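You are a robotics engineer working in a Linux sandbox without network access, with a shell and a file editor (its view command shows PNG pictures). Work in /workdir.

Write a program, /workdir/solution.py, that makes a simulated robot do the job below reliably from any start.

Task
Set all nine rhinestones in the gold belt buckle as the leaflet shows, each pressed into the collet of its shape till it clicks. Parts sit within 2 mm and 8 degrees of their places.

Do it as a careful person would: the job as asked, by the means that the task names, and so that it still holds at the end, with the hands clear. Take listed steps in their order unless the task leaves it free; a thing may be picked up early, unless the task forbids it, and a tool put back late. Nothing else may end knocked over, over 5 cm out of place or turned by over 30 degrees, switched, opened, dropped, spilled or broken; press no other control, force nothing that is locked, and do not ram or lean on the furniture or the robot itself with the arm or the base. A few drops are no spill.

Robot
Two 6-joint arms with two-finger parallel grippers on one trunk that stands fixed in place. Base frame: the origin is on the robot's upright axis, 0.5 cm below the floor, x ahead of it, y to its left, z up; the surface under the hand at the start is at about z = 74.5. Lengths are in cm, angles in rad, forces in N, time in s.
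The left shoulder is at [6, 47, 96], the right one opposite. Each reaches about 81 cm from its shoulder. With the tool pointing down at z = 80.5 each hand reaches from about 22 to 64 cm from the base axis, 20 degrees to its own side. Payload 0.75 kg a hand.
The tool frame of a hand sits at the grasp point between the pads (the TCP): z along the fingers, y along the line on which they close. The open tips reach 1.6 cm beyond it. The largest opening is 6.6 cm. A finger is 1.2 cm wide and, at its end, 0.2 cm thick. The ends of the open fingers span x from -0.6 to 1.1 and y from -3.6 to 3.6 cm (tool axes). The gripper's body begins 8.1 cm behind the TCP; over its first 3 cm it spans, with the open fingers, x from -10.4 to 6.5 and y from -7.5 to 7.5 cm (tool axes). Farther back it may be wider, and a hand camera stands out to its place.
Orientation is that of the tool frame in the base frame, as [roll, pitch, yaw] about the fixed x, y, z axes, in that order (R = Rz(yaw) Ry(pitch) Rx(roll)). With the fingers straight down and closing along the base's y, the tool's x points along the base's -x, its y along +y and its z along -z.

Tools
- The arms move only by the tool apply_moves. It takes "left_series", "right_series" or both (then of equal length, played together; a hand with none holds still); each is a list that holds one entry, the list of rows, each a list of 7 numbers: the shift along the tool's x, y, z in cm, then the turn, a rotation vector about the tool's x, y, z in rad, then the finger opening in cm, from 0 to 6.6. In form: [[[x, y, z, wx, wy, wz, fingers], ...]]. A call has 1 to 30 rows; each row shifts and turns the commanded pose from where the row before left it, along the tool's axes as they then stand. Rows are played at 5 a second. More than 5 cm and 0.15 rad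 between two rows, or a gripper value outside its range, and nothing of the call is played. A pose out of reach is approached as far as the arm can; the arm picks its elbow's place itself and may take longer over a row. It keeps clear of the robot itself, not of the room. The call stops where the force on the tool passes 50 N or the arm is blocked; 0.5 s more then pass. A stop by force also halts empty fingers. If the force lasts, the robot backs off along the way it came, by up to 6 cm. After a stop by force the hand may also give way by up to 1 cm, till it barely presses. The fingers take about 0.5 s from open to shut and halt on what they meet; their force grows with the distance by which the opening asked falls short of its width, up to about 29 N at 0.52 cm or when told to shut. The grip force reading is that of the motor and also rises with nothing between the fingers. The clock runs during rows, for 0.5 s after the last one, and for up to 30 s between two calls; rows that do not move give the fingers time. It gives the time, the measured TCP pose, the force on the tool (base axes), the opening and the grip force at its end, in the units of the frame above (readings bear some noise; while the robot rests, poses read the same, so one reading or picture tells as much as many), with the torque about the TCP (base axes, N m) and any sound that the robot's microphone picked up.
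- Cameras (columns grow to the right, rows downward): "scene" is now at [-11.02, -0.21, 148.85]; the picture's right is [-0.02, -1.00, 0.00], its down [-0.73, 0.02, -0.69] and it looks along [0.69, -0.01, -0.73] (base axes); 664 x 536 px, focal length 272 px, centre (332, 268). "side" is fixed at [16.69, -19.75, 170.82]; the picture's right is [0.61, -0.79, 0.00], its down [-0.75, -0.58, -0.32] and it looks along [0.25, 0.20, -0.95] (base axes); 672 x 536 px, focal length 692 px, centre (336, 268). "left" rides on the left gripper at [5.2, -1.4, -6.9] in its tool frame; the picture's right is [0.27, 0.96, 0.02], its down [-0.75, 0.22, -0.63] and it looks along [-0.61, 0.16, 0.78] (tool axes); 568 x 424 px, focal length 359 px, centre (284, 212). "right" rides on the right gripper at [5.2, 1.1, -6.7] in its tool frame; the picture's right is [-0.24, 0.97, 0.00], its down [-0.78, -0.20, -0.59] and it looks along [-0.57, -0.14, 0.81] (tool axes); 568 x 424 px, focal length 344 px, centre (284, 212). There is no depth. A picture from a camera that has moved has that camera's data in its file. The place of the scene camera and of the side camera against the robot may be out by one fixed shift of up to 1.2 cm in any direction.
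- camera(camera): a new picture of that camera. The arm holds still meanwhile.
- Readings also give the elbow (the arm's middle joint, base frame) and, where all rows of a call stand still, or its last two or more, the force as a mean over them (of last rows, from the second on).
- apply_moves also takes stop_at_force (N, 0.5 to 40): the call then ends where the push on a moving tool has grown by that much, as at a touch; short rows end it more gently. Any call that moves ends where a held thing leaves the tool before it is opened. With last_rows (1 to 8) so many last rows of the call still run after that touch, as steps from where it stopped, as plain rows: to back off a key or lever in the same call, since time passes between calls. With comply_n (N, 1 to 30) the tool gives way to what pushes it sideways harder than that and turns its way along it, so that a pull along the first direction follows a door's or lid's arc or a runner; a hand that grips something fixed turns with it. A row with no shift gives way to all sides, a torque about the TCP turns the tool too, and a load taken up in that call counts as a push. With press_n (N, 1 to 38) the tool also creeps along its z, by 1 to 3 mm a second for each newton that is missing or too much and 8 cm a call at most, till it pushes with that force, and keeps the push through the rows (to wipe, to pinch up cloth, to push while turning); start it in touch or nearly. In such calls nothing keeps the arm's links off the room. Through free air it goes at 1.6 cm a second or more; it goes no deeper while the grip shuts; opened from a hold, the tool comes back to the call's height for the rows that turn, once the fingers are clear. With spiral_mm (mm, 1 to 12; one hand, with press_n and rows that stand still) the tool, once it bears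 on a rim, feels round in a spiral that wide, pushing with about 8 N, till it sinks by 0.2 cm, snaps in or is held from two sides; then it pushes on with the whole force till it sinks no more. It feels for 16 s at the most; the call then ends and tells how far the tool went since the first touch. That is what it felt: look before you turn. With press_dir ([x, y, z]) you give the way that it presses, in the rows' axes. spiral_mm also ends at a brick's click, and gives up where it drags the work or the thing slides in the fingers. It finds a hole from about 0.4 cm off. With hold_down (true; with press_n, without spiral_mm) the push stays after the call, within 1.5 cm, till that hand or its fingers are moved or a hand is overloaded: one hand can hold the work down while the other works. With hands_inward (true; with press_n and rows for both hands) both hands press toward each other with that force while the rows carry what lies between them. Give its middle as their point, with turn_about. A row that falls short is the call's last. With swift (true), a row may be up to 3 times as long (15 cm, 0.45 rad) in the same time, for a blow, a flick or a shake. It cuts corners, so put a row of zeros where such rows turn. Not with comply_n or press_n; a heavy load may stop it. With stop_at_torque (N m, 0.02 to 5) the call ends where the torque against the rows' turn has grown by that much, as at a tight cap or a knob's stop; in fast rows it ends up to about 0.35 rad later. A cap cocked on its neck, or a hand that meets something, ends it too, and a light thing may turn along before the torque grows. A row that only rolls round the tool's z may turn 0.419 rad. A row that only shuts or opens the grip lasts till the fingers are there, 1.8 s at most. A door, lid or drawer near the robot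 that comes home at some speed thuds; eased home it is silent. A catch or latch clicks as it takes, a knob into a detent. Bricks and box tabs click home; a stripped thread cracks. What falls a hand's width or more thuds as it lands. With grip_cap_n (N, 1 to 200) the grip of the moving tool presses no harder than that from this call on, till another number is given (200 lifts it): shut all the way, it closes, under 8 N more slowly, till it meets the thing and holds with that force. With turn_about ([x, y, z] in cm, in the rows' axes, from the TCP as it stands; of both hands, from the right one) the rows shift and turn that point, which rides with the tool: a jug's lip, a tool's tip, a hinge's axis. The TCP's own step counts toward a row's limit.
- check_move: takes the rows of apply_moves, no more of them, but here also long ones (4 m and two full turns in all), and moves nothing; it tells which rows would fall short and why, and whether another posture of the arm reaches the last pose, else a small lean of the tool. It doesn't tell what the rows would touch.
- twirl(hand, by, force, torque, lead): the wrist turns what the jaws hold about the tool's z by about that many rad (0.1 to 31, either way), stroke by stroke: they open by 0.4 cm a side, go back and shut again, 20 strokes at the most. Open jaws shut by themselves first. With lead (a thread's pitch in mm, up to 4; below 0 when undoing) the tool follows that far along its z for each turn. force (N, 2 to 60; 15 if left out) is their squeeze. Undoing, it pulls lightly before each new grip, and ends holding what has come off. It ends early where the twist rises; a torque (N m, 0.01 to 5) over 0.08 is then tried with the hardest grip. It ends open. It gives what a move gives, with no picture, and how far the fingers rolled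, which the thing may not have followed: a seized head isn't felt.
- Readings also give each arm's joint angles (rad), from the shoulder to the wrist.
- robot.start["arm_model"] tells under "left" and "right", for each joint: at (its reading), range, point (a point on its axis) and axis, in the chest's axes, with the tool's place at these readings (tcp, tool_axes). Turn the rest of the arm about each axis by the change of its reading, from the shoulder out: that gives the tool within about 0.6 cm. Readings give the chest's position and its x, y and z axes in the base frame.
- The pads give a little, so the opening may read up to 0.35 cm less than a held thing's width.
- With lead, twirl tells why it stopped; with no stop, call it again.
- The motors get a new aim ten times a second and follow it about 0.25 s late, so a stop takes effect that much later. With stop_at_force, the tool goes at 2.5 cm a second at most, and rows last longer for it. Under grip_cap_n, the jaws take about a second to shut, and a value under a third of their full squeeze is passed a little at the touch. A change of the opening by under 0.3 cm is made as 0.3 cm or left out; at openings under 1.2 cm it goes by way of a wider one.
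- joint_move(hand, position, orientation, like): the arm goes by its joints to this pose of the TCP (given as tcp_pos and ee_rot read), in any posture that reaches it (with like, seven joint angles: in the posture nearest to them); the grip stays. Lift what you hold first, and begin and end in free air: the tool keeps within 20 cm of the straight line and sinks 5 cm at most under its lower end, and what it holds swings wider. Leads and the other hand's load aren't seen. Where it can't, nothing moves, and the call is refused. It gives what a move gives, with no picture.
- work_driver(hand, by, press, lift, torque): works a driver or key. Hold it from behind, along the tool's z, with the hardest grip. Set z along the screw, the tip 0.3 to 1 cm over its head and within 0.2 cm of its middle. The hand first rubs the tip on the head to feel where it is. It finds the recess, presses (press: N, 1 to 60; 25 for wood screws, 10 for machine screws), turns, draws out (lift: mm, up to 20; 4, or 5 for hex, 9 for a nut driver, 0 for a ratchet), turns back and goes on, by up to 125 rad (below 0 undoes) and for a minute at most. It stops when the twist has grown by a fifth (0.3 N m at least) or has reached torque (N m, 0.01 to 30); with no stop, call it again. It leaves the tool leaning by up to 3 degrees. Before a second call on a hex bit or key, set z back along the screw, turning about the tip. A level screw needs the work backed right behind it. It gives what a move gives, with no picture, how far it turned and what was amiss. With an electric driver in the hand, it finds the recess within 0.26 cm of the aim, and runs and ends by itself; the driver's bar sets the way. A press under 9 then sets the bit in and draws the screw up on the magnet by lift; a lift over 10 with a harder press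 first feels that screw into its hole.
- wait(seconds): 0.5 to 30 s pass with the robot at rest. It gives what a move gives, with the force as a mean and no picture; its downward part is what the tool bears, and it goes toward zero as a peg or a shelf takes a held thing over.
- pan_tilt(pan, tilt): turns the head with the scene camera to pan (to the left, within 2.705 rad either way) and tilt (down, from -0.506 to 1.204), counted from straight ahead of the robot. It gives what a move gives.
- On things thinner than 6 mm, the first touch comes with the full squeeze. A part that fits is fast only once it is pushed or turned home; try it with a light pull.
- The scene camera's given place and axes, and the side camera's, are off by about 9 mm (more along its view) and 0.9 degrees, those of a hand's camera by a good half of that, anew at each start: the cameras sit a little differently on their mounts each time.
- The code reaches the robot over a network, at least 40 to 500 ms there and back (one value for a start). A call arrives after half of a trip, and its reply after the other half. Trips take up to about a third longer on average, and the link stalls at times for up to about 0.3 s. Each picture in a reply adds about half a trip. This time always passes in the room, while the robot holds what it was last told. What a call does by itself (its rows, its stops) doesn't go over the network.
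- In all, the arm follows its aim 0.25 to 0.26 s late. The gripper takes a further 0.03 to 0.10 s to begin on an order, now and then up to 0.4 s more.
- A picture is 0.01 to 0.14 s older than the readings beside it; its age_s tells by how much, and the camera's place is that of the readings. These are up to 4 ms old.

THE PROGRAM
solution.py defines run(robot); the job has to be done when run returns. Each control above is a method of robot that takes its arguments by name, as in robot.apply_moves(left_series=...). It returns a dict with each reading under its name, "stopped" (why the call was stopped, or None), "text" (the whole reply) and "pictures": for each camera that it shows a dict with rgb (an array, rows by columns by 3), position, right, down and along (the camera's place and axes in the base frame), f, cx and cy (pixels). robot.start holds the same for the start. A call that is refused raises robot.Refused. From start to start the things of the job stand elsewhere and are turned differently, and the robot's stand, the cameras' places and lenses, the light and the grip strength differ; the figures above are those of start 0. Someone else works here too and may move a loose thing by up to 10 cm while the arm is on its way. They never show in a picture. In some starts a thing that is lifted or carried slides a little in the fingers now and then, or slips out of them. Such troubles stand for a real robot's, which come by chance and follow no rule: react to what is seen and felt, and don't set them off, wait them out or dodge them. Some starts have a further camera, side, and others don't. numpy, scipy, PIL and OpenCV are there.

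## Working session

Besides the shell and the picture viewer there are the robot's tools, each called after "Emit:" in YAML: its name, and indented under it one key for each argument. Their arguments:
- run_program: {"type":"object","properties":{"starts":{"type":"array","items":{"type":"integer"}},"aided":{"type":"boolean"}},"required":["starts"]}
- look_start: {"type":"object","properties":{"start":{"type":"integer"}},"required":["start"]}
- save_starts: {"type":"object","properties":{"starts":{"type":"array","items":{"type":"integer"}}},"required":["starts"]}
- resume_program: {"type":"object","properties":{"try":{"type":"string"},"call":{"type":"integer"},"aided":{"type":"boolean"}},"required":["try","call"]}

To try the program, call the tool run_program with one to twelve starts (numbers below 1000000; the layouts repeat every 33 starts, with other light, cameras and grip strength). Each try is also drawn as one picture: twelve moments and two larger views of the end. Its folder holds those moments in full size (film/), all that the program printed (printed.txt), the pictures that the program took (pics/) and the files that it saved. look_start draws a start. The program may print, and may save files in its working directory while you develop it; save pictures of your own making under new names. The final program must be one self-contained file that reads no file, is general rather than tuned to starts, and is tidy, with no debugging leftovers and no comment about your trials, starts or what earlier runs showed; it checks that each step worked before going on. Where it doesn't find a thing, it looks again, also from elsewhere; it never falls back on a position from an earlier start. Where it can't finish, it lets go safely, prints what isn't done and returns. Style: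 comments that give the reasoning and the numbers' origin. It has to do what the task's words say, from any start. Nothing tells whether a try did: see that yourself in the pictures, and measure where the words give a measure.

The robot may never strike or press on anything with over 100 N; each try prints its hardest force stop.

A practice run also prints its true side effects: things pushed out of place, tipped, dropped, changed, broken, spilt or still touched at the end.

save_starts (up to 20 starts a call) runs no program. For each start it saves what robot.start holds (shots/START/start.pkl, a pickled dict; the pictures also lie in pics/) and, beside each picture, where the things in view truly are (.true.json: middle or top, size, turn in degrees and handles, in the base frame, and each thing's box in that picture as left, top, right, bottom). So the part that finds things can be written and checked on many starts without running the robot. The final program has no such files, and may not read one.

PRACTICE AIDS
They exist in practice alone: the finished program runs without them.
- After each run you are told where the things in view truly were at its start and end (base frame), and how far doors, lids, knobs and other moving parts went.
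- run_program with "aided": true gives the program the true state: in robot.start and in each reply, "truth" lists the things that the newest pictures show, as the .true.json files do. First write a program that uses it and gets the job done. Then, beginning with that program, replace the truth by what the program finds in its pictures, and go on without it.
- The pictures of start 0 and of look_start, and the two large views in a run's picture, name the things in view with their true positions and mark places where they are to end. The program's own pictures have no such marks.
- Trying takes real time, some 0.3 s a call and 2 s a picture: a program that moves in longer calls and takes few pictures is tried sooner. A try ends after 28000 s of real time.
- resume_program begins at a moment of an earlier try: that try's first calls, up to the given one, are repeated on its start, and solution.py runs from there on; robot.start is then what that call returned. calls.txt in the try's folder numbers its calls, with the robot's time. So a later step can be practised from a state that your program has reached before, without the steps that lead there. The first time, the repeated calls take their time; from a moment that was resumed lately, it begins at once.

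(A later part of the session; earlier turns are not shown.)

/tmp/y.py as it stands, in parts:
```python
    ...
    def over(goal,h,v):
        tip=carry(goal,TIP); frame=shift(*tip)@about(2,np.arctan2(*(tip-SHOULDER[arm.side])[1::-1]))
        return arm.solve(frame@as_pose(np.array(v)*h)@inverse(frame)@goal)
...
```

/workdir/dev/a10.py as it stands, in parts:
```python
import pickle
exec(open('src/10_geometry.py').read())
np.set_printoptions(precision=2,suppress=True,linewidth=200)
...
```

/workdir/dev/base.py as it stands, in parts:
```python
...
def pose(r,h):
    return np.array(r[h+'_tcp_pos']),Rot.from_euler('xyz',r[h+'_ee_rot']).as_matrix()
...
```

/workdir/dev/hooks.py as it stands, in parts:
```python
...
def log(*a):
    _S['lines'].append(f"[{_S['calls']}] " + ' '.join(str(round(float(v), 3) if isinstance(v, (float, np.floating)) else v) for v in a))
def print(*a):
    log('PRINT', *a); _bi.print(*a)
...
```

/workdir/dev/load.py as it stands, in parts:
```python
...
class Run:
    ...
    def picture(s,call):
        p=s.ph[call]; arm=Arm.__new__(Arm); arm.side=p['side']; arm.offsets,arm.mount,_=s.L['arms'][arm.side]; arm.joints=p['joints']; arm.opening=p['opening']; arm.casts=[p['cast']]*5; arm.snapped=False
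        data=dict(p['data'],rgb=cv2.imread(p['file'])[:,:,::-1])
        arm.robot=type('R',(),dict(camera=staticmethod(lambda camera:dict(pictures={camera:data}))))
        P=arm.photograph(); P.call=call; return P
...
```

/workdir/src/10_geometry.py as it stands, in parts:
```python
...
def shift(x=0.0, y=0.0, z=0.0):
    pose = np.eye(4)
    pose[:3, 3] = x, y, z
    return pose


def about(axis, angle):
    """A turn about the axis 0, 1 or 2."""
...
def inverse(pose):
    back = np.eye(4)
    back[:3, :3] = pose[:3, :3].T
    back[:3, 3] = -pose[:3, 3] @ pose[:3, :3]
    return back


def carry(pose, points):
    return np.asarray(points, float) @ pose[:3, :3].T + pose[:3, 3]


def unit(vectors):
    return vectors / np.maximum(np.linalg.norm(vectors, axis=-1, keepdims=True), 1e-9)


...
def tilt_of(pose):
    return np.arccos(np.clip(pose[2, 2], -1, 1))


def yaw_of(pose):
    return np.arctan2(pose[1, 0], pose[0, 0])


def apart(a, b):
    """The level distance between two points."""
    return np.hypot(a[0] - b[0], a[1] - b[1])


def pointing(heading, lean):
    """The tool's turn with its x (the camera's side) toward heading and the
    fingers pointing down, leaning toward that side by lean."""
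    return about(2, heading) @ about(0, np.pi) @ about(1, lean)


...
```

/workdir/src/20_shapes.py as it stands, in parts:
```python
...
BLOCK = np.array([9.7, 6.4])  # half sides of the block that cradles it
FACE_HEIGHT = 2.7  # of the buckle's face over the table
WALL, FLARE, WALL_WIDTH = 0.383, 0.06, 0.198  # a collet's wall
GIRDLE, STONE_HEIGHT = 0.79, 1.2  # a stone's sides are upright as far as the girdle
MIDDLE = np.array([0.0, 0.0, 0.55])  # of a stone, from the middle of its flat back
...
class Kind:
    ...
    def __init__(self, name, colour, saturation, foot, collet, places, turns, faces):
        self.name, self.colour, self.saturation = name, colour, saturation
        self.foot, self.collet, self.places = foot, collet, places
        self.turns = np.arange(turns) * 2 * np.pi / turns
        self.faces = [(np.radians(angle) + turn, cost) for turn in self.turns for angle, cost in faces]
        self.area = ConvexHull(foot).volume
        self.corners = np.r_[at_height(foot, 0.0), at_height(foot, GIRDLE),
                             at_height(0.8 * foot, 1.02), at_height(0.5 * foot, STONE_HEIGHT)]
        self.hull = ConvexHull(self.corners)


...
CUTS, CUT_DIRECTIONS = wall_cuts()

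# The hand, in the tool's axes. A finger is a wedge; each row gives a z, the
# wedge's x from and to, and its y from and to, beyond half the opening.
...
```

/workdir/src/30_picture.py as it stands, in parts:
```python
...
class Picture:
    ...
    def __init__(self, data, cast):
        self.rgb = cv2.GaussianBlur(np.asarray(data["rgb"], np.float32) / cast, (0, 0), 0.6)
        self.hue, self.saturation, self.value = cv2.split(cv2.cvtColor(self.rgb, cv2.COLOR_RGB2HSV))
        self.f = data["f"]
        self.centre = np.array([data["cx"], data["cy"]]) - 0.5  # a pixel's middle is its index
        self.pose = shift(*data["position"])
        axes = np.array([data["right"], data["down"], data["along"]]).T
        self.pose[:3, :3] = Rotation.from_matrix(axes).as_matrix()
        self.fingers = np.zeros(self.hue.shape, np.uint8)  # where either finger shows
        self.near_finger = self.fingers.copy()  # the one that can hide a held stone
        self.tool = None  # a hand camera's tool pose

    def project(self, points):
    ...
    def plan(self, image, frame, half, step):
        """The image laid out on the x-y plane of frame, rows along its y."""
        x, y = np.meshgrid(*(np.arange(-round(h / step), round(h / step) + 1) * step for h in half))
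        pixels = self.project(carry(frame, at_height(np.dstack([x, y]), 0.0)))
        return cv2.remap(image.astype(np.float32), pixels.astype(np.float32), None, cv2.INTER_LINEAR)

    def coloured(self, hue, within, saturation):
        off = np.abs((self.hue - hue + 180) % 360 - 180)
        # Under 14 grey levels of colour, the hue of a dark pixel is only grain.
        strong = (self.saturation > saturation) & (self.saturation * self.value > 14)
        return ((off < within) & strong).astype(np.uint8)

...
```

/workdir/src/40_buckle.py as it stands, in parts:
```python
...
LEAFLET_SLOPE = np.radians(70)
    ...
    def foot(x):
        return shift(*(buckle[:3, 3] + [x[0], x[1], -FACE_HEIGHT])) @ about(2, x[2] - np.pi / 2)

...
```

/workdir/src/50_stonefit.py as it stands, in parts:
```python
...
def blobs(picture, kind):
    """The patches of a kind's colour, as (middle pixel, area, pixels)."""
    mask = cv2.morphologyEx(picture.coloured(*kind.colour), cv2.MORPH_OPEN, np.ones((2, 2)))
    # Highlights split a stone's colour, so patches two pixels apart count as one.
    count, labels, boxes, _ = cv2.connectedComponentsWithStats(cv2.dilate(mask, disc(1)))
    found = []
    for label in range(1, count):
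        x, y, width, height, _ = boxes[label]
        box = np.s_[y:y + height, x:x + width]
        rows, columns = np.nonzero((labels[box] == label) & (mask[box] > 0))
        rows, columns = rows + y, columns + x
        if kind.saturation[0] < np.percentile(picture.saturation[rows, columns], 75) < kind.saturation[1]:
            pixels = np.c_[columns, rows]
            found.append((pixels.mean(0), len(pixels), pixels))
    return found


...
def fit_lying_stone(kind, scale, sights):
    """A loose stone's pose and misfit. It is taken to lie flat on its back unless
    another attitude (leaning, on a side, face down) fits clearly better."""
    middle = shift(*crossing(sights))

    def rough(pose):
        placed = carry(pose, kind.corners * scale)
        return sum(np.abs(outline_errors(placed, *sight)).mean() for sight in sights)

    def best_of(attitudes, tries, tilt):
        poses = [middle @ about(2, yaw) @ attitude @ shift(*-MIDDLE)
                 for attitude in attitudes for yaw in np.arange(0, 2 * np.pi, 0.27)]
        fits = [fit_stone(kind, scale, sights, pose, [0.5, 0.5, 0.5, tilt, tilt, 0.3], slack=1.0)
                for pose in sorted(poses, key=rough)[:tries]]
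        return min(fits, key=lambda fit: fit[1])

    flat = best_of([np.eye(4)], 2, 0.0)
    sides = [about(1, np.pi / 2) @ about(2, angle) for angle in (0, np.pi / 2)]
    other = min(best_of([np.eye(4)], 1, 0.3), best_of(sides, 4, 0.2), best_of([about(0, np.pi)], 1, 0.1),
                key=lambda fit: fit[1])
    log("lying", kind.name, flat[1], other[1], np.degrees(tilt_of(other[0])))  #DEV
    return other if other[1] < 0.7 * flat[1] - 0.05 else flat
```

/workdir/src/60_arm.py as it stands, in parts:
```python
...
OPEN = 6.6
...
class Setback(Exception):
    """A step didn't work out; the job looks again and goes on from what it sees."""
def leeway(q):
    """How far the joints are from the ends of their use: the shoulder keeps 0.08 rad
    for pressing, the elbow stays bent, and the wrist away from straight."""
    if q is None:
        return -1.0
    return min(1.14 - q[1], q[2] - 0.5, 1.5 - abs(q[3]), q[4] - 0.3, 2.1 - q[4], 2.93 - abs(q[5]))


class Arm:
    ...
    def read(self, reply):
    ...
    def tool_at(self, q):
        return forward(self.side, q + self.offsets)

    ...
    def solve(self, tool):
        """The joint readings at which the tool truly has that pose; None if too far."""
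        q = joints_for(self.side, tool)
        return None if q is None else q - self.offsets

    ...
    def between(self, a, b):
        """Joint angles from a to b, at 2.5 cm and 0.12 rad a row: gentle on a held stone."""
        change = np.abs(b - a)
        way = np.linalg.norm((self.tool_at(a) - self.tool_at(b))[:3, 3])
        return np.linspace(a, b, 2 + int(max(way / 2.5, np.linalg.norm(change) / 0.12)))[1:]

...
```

```bash
cd /workdir && cp -r src dev/src_v1 && python3 - <<'E'
import re
def sub(f,a,b):
    s=open(f).read(); assert s.count(a)==1,(f,a,s.count(a)); open(f,'w').write(s.replace(a,b))
f='src/20_shapes.py'; s=open(f).read()
s=s[:s.index("# The hand, in the tool's axes.")]+'''# The hand, in the tool's axes, as the other hand's camera shows it. A finger is a
# wedge between two rectangles; their y counts from half the opening.
FINGER_END = np.array([[-0.17, 0.0, 1.6], [0.78, 0.14, 1.6]])
FINGER_ROOT = np.array([[-2.38, 0.62, -4.5], [2.05, 2.81, -4.5]])
FINGER = np.array([low + (high - low) * [u, v, 0] for low, high in np.linspace(FINGER_END, FINGER_ROOT, 25)
                   for u, v in itertools.product((0, 0.5, 1), repeat=2)])
TIP = np.array([0.3, 0.0, 1.6])
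BODY = np.array([*itertools.product((-2.5, 2.5), np.linspace(-7.5, 7.5, 7), (-7.6,)),  # the rail
                 *itertools.product((-10.5, -8, -5.5), (-2.3, 0, 2.3), (-9.6, -13.7)),  # the rear bracket
                 *itertools.product((4, 6.6), (-2.8, 0, 2.8), (-6.3, -9.3)),  # the camera
                 *itertools.product((-4, 4), (-4, 4), (-13, -22))])  # the wrist


def finger(opening, sign):
    return (FINGER + [0, opening / 2, 0]) * [1, sign, 1]


'''
s=s.replace("""        self.faces = [(np.radians(angle) + turn, cost) for turn in self.turns for angle, cost in faces]
""","""        self.faces = [(np.radians(angle), cost) for angle, cost in faces]
""")
open(f,'w').write(s)
sub('src/30_picture.py',"""        self.near_finger = self.fingers.copy()  # the one that can hide a held stone
        self.tool = None  # a hand camera's tool pose
""","")
sub('src/10_geometry.py','''def pointing(heading, lean):
    """The tool's turn with its x (the camera's side) toward heading and the
    fingers pointing down, leaning toward that side by lean."""
    return about(2, heading) @ about(0, np.pi) @ about(1, lean)
''','''def pointing(heading, lean, roll=0.0):
    """The tool's turn with its x (the camera's side) toward heading and the fingers
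    pointing down, toward that side by lean. The line on which they close slopes by roll."""
    return about(2, heading) @ about(0, np.pi + roll) @ about(1, lean)
''')
sub('src/50_stonefit.py',"cv2.morphologyEx(picture.coloured(*kind.colour), cv2.MORPH_OPEN","cv2.morphologyEx(picture.coloured(*kind.colour) & ~picture.fingers, cv2.MORPH_OPEN")
sub('src/50_stonefit.py',"return other if other[1] < 0.7 * flat[1] - 0.05 else flat","return other if other[1] < 0.7 * flat[1] - 0.05 else flat")
E
cat > src/70_bench.py <<'E'
# ---------------------------------------------------------------------------
# What is known of the bench, and ways and views that keep clear of it
# ---------------------------------------------------------------------------


class Stone:
    def __init__(self, kind, middle):
        self.kind, self.pose = kind, shift(*middle - MIDDLE)
        self.measured = False  # else only its place is known, roughly
        self.doubts = 0  # grows when it can't be taken or doesn't look like a stone
        self.relays = 0  # how often it was laid down to be taken anew
        self.presses = 0  # how often it was pressed in vain where it lies
        self.tried = []  # the tool poses from which it was viewed, gripped or pressed there

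    @property
    def middle(self):
        return carry(self.pose, MIDDLE)

    def staleness(self, tool):
        """A cost on poses within about 2 cm and 0.4 rad of tried ones, so that tries differ."""
        return sum(2 * np.exp(-(((tool - tried) / [0.6, 0.6, 0.6, 2]) ** 2).sum()) for tried in self.tried)


class Bench:
    def __init__(self, buckle, leaflet):
        self.buckle, self.scale = buckle, 1.0
        self.leaflet = shift(*-buckle[:3, 3]) @ leaflet  # from the buckle: the scene camera's error drops out
        self.loose = []
        self.filled = {}  # place: the stone that clicked in there

    @property
    def centre(self):
        return self.buckle[:3, 3]

    @property
    def table(self):
        return self.centre[2] - FACE_HEIGHT * self.scale

    def collet(self, place):
        return self.buckle @ shift(*np.multiply(place, self.scale))

    def free_places(self, kind):
        return [place for place in kind.places if place not in self.filled]

    def on_block(self, point):
        return (np.abs(carry(inverse(self.buckle), point)[:2]) < BLOCK * self.scale).all()

    def gap(self, points, but=None):
        """The least distance of points from the things on the table; below zero inside one.
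        Each thing is a box, given by its top face's pose and half sides."""
        boxes = [(self.buckle, BLOCK * self.scale),
                 (self.buckle @ shift(z=WALL / 2), CUTS.max((0, 1))[:2] * self.scale),
                 (shift(*self.centre) @ self.leaflet @ about(0, LEAFLET_SLOPE) @ shift(0, 15, 1), (23, 16)),
                 (shift(z=84), (19, 100)),  # the robot's own stand
                 (shift(*self.centre + [0, -82, 18]), (40, 30))]  # the bead stems of the work next door
        low, high = points.min(0) - 4, points.max(0) + 4
        for stone in [*self.loose, *self.filled.values()]:
            middle = stone.middle
            if stone is not but and (low < middle).all() and (middle < high).all():
                half = stone.kind.foot.max(0) * self.scale
                boxes.append((shift(*middle + [0, 0, STONE_HEIGHT] - MIDDLE) @ about(2, yaw_of(stone.pose)),
                              half if stone.measured and tilt_of(stone.pose) < 0.3 else half.max()))
        local = np.concatenate([(points - top[:3, 3]) @ top[:3, :3] for top, _ in boxes])
        halves = np.repeat([half * np.ones(2) for _, half in boxes], len(points), axis=0)
        x, y, z = *(np.abs(local[:, :2]) - halves).T, local[:, 2]
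        outside = np.sqrt(np.maximum(x, 0) ** 2 + np.maximum(y, 0) ** 2 + np.maximum(z, 0) ** 2)
        return (outside + np.minimum(np.maximum(np.maximum(x, y), z), 0)).min()

    def clearance(self, tool, opening, but=None):
        """The hand's gap; its body keeps 0.3 cm more. The body also stays over the stones'
        boards (1.1 cm high) and, beyond 28 cm from the buckle, over the beads next door."""
        body = carry(tool, BODY)
        floor = self.table + np.where(apart(body.T, self.centre) < 28, 1.1, 3.2)
        return min(self.gap(carry(tool, np.r_[finger(opening, 1), finger(opening, -1)]), but),
                   min(self.gap(body, but), (body[:, 2] - floor).min()) - 0.3)

    def in_sight(self, eye, point, but=None):
        return self.gap(point + unit(eye - point) * np.arange(1.5, 14.0, 0.4)[:, None], but) > 0.5

    def relay_spot(self, but):
        """The place in front of the block, between the boards, that is farthest from other stones."""
        others = [stone.middle for stone in self.loose if stone is not but]
        spots = carry(self.buckle, [(u, v, -FACE_HEIGHT * self.scale)
                                    for u in (0, -2, 2, -4, 4) for v in (-13, -11, -15)])
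        return max(spots, key=lambda spot: min([5] + [apart(spot, other) for other in others]))


def route(bench, arm, goal):
    """Joint angles to go through: up, across and down to the tool pose goal. It goes as low as
    is clear, so that a stone that slips hasn't far to fall, and back from the leaflet if need be."""
    ends = [arm.joints, arm.solve(goal)]
    opening = max(arm.opening, arm.grip)

    def raised(q, level, back):
        tool = arm.tool_at(q)
        moved = arm.solve(shift(-back, 0, max(0, bench.table + level - tool[2, 3])) @ tool)
        return None if moved is None else np.r_[moved[:5], q[5]]

    def clear(q):
        tool = arm.tool_at(q)  # 3.3 cm is over anything loose that hasn't been seen
        return carry(tool, TIP)[2] > bench.table + 3.3 and bench.clearance(tool, opening) > 1.3

    for level, back in sorted(itertools.product((0, 6, 8, 10, 13, 16, 20, 25, 31), (0, 5, 10)), key=sum):
        corners = [raised(ends[0], level, 0), raised(ends[0], level, back),
                   raised(ends[1], level, back), raised(ends[1], level, 0)]
        if min(map(leeway, corners)) > -0.07 and all(
                clear(q) for a, b in zip(corners, corners[1:]) for q in [a, *arm.between(a, b)]):
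            return [*corners, ends[1]]
    raise Setback("there is no clear way")


def viewpoints(bench, arm, point, distance, cost, but=None):
    """The tool poses from which the hand's camera sees point over its open fingers, the
    cheapest first. cost is a function of the pose, its joint angles and the view's direction."""
    ray = arm.mount[:3, :3] @ unit(np.array([0.0, -0.17, 1.0]))
    views = []
    for angles in itertools.product(np.arange(24) * np.pi / 12, np.arange(-0.75, 0.95, 0.15), (-0.3, 0, 0.3)):
        tool = shift(*point) @ pointing(*angles) @ shift(*-(arm.mount[:3, 3] + distance * ray))
        q = arm.solve(tool)
        if leeway(q) > 0.07:
            views.append((cost(tool, q, tool[:3, :3] @ ray), tool))
    for _, tool in sorted(views, key=lambda view: view[0]):
        if (carry(tool, finger(OPEN, np.sign(-tool[2, 1])))[:, 2].min() > bench.table + 3.3
                and bench.clearance(tool, OPEN) > 1.5 and bench.in_sight(carry(tool, arm.mount[:3, 3]), point, but)):
            yield tool


# ---------------------------------------------------------------------------
# Choosing grips. Costs weigh risks against each other: about 1 is a small
# one, and from 3 on it is better to lay the stone down and take it anew.
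# ---------------------------------------------------------------------------


def strain(bench, arm, tool, opening, but):
    """The cost of working at a tool pose: it grows within 0.15 rad of a
    joint's end and within 0.25 cm of anything, and steeply beyond."""
    room = leeway(arm.solve(tool))
    if room > -0.05:
        room = min(room, leeway(arm.solve(arm.over(tool, HOVER))) + 0.03)
    if room <= -0.05:
        return 100 - 100 * room
    gap = bench.clearance(tool, opening, but)
    return 6 * max(0.0, 0.15 - room) + 400 * max(0.0, -room) + 30 * max(0.0, 0.25 - gap) ** 2


def low_corner(turn, full=0.44):
    """The point of the fingers' end that leads the way down: its lower corner once
    the end slopes by full, else a point between that and its middle."""
    return TIP - [0.475 * np.clip(turn[2, 0] / full, -1, 1), 0, 0]


class Grip:
    """The hand on a stone that lies at pose, turned as pointing() tells. The fingers' ends are
    along from the stone's middle and raised over the ground; open, they have spare room."""

    def __init__(self, bench, kind, pose, heading, lean, roll=0.0, along=0.0, raised=0.25, spare=0.9):
        turn, level = pointing(heading, lean, roll), about(2, heading)
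        corners = carry(level.T @ pose, kind.corners * bench.scale)
        low, high = corners.min(0), corners.max(0)
        self.width = (high[1] - low[1]) / np.cos(roll)
        self.opening = self.width + spare
        x, y, z = (low + high) / 2
        z = max(low[2] + raised + self.width / 2 * abs(np.sin(roll)), z - 0.6)
        self.tool = shift(*carry(level, [x + along, y, z])) @ turn @ shift(*-low_corner(turn))


def plan_setting(bench, arms, stone):
    """The cheapest way to take a flat-lying stone by two opposite sides and to put it into
    a free collet with the same grip: (cost, arm, grip, the collet's place, the turn in it)."""
    kind, plans = stone.kind, []

    def rated(arm, pose, angle, lean):
        grip = Grip(bench, kind, pose, yaw_of(pose) + angle + np.pi / 2, lean)
        return strain(bench, arm, grip.tool, grip.opening, stone) + stone.staleness(grip.tool), grip

    for arm, (angle, cost), lean in itertools.product(arms, kind.faces, np.radians(np.arange(-42, 43, 6))):
        taking, grip, taken = min(((*rated(arm, stone.pose, angle + turn, lean), turn) for turn in kind.turns),
                                  key=lambda way: way[0])
        putting, place, put = min((rated(arm, bench.collet(place) @ shift(z=PROUD), angle + turn, lean)[0], place, turn)
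                                  for place in bench.free_places(kind) for turn in kind.turns)
        # Leaning, a finger lies on the stone with only a corner.
        plans.append((taking + putting + cost + 3 * (lean - 0.1) ** 2, arm, grip, place, put - taken))
    return min(plans, key=lambda plan: plan[0])


def plan_relay(bench, arm, stone, spot):
    """The cheapest way to fetch a stone to spot with any grip at all, and to lay it down there
    as nearly on its back as can be: (cost, arm, grip, the tool's turn for laying it down)."""
    kind = stone.kind
    headings = np.radians(np.arange(0, 360, 15))
    turns, laying = [], []
    for heading, lean, roll in itertools.product(headings, np.arange(-0.75, 0.8, 0.125), (-0.25, 0, 0.25)):
        turns.append(pointing(heading, lean, roll))
        tool = shift(*spot + [0, 0, 0.2]) @ turns[-1] @ shift(*-low_corner(turns[-1]))
        laying.append(strain(bench, arm, tool, 3.5, stone) + lean ** 2 + 10 * roll ** 2)
    upward, laying = np.array(turns)[:, 2, :3], np.array(laying)
    sides = [(about(2, angle + turn)[:3, 0], cost) for angle, cost in kind.faces for turn in kind.turns]
    sides.append((np.array([0.0, 0.0, 1.0]), 0.5))

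    def rated(x):
        _, lean, roll, along, raised, spare = x
        grip = Grip(bench, kind, stone.pose, *x)
        held = grip.tool[:3, :3].T @ stone.pose[:3, :3]
        # Let go, a stone falls on its back from 35 degrees of tilt, and on its face from 105.
        costs = laying + np.interp(np.degrees(np.arccos(np.clip(upward @ held[:, 2], -1, 1))),
                                   [0, 22, 40, 95, 115], [0, 0.7, 12, 13, 25])
        skew = min(cost + 6 * (1 - (held[1] @ normal) ** 2) for normal, cost in sides)
        hold = lean ** 2 + 10 * roll ** 2 + 10 * along ** 2 + 12 * (raised - 0.1) ** 2 + 6 * (spare - 0.9) ** 2
        taking = strain(bench, arm, grip.tool, grip.opening, stone) + stone.staleness(grip.tool)
        return taking + skew + hold + costs.min(), arm, grip, turns[costs.argmin()]

    def total(x):
        return rated(x)[0]

    grid = itertools.product(headings, np.arange(-0.8, 0.9, 0.16), np.arange(-0.6, 0.7, 0.3), [0], [0.15], [0.8])
    bounds = [(-1, 7), (-0.95, 0.95), (-0.75, 0.75), (-0.5, 0.5), (0.05, 0.6), (0.45, 0.9)]
    steps = np.r_[np.zeros((1, 6)), 0.08 * np.eye(6)]
    found = [minimize(total, x, method="Nelder-Mead", bounds=bounds,
                      options={"initial_simplex": x + steps, "maxfev": 400}).x for x in sorted(grid, key=total)[:4]]
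    log("relay", arm.side, [(round(total(x), 1), x.round(2)) for x in found])  #DEV
    return rated(min(found, key=total))


def plan_pressing(bench, arms, stone):
    """The cheapest (cost, arm, tool's turn) to press on a stone's top with the shut fingers. They
    lean, so that it is known which corner bears, and the shoulder keeps 0.1 rad to wind up."""
    top, plans = stone.middle + [0, 0, STONE_HEIGHT] - MIDDLE, []
    for arm, heading, lean in itertools.product(arms, np.radians(np.arange(0, 360, 15)), np.arange(0.25, 0.8, 0.08)):
        turn = pointing(heading, lean)
        tool = shift(*top) @ turn @ shift(*-low_corner(turn, 0.1))
        cost = strain(bench, arm, tool, 0.0, stone) + stone.staleness(tool) + 3 * lean ** 2
        plans.append((cost + 30 * max(0.0, arm.solve(tool)[1] - 1.1) if cost < 100 else cost, arm, turn))
    return min(plans, key=lambda plan: plan[0])


E
python3 -c "import scipy,sys;print(scipy.__version__,sys.version)"
```

```text
1.16.1 3.13.15 (main, Aug  5 2026, 12:25:43) [GCC 15.3.0]
```

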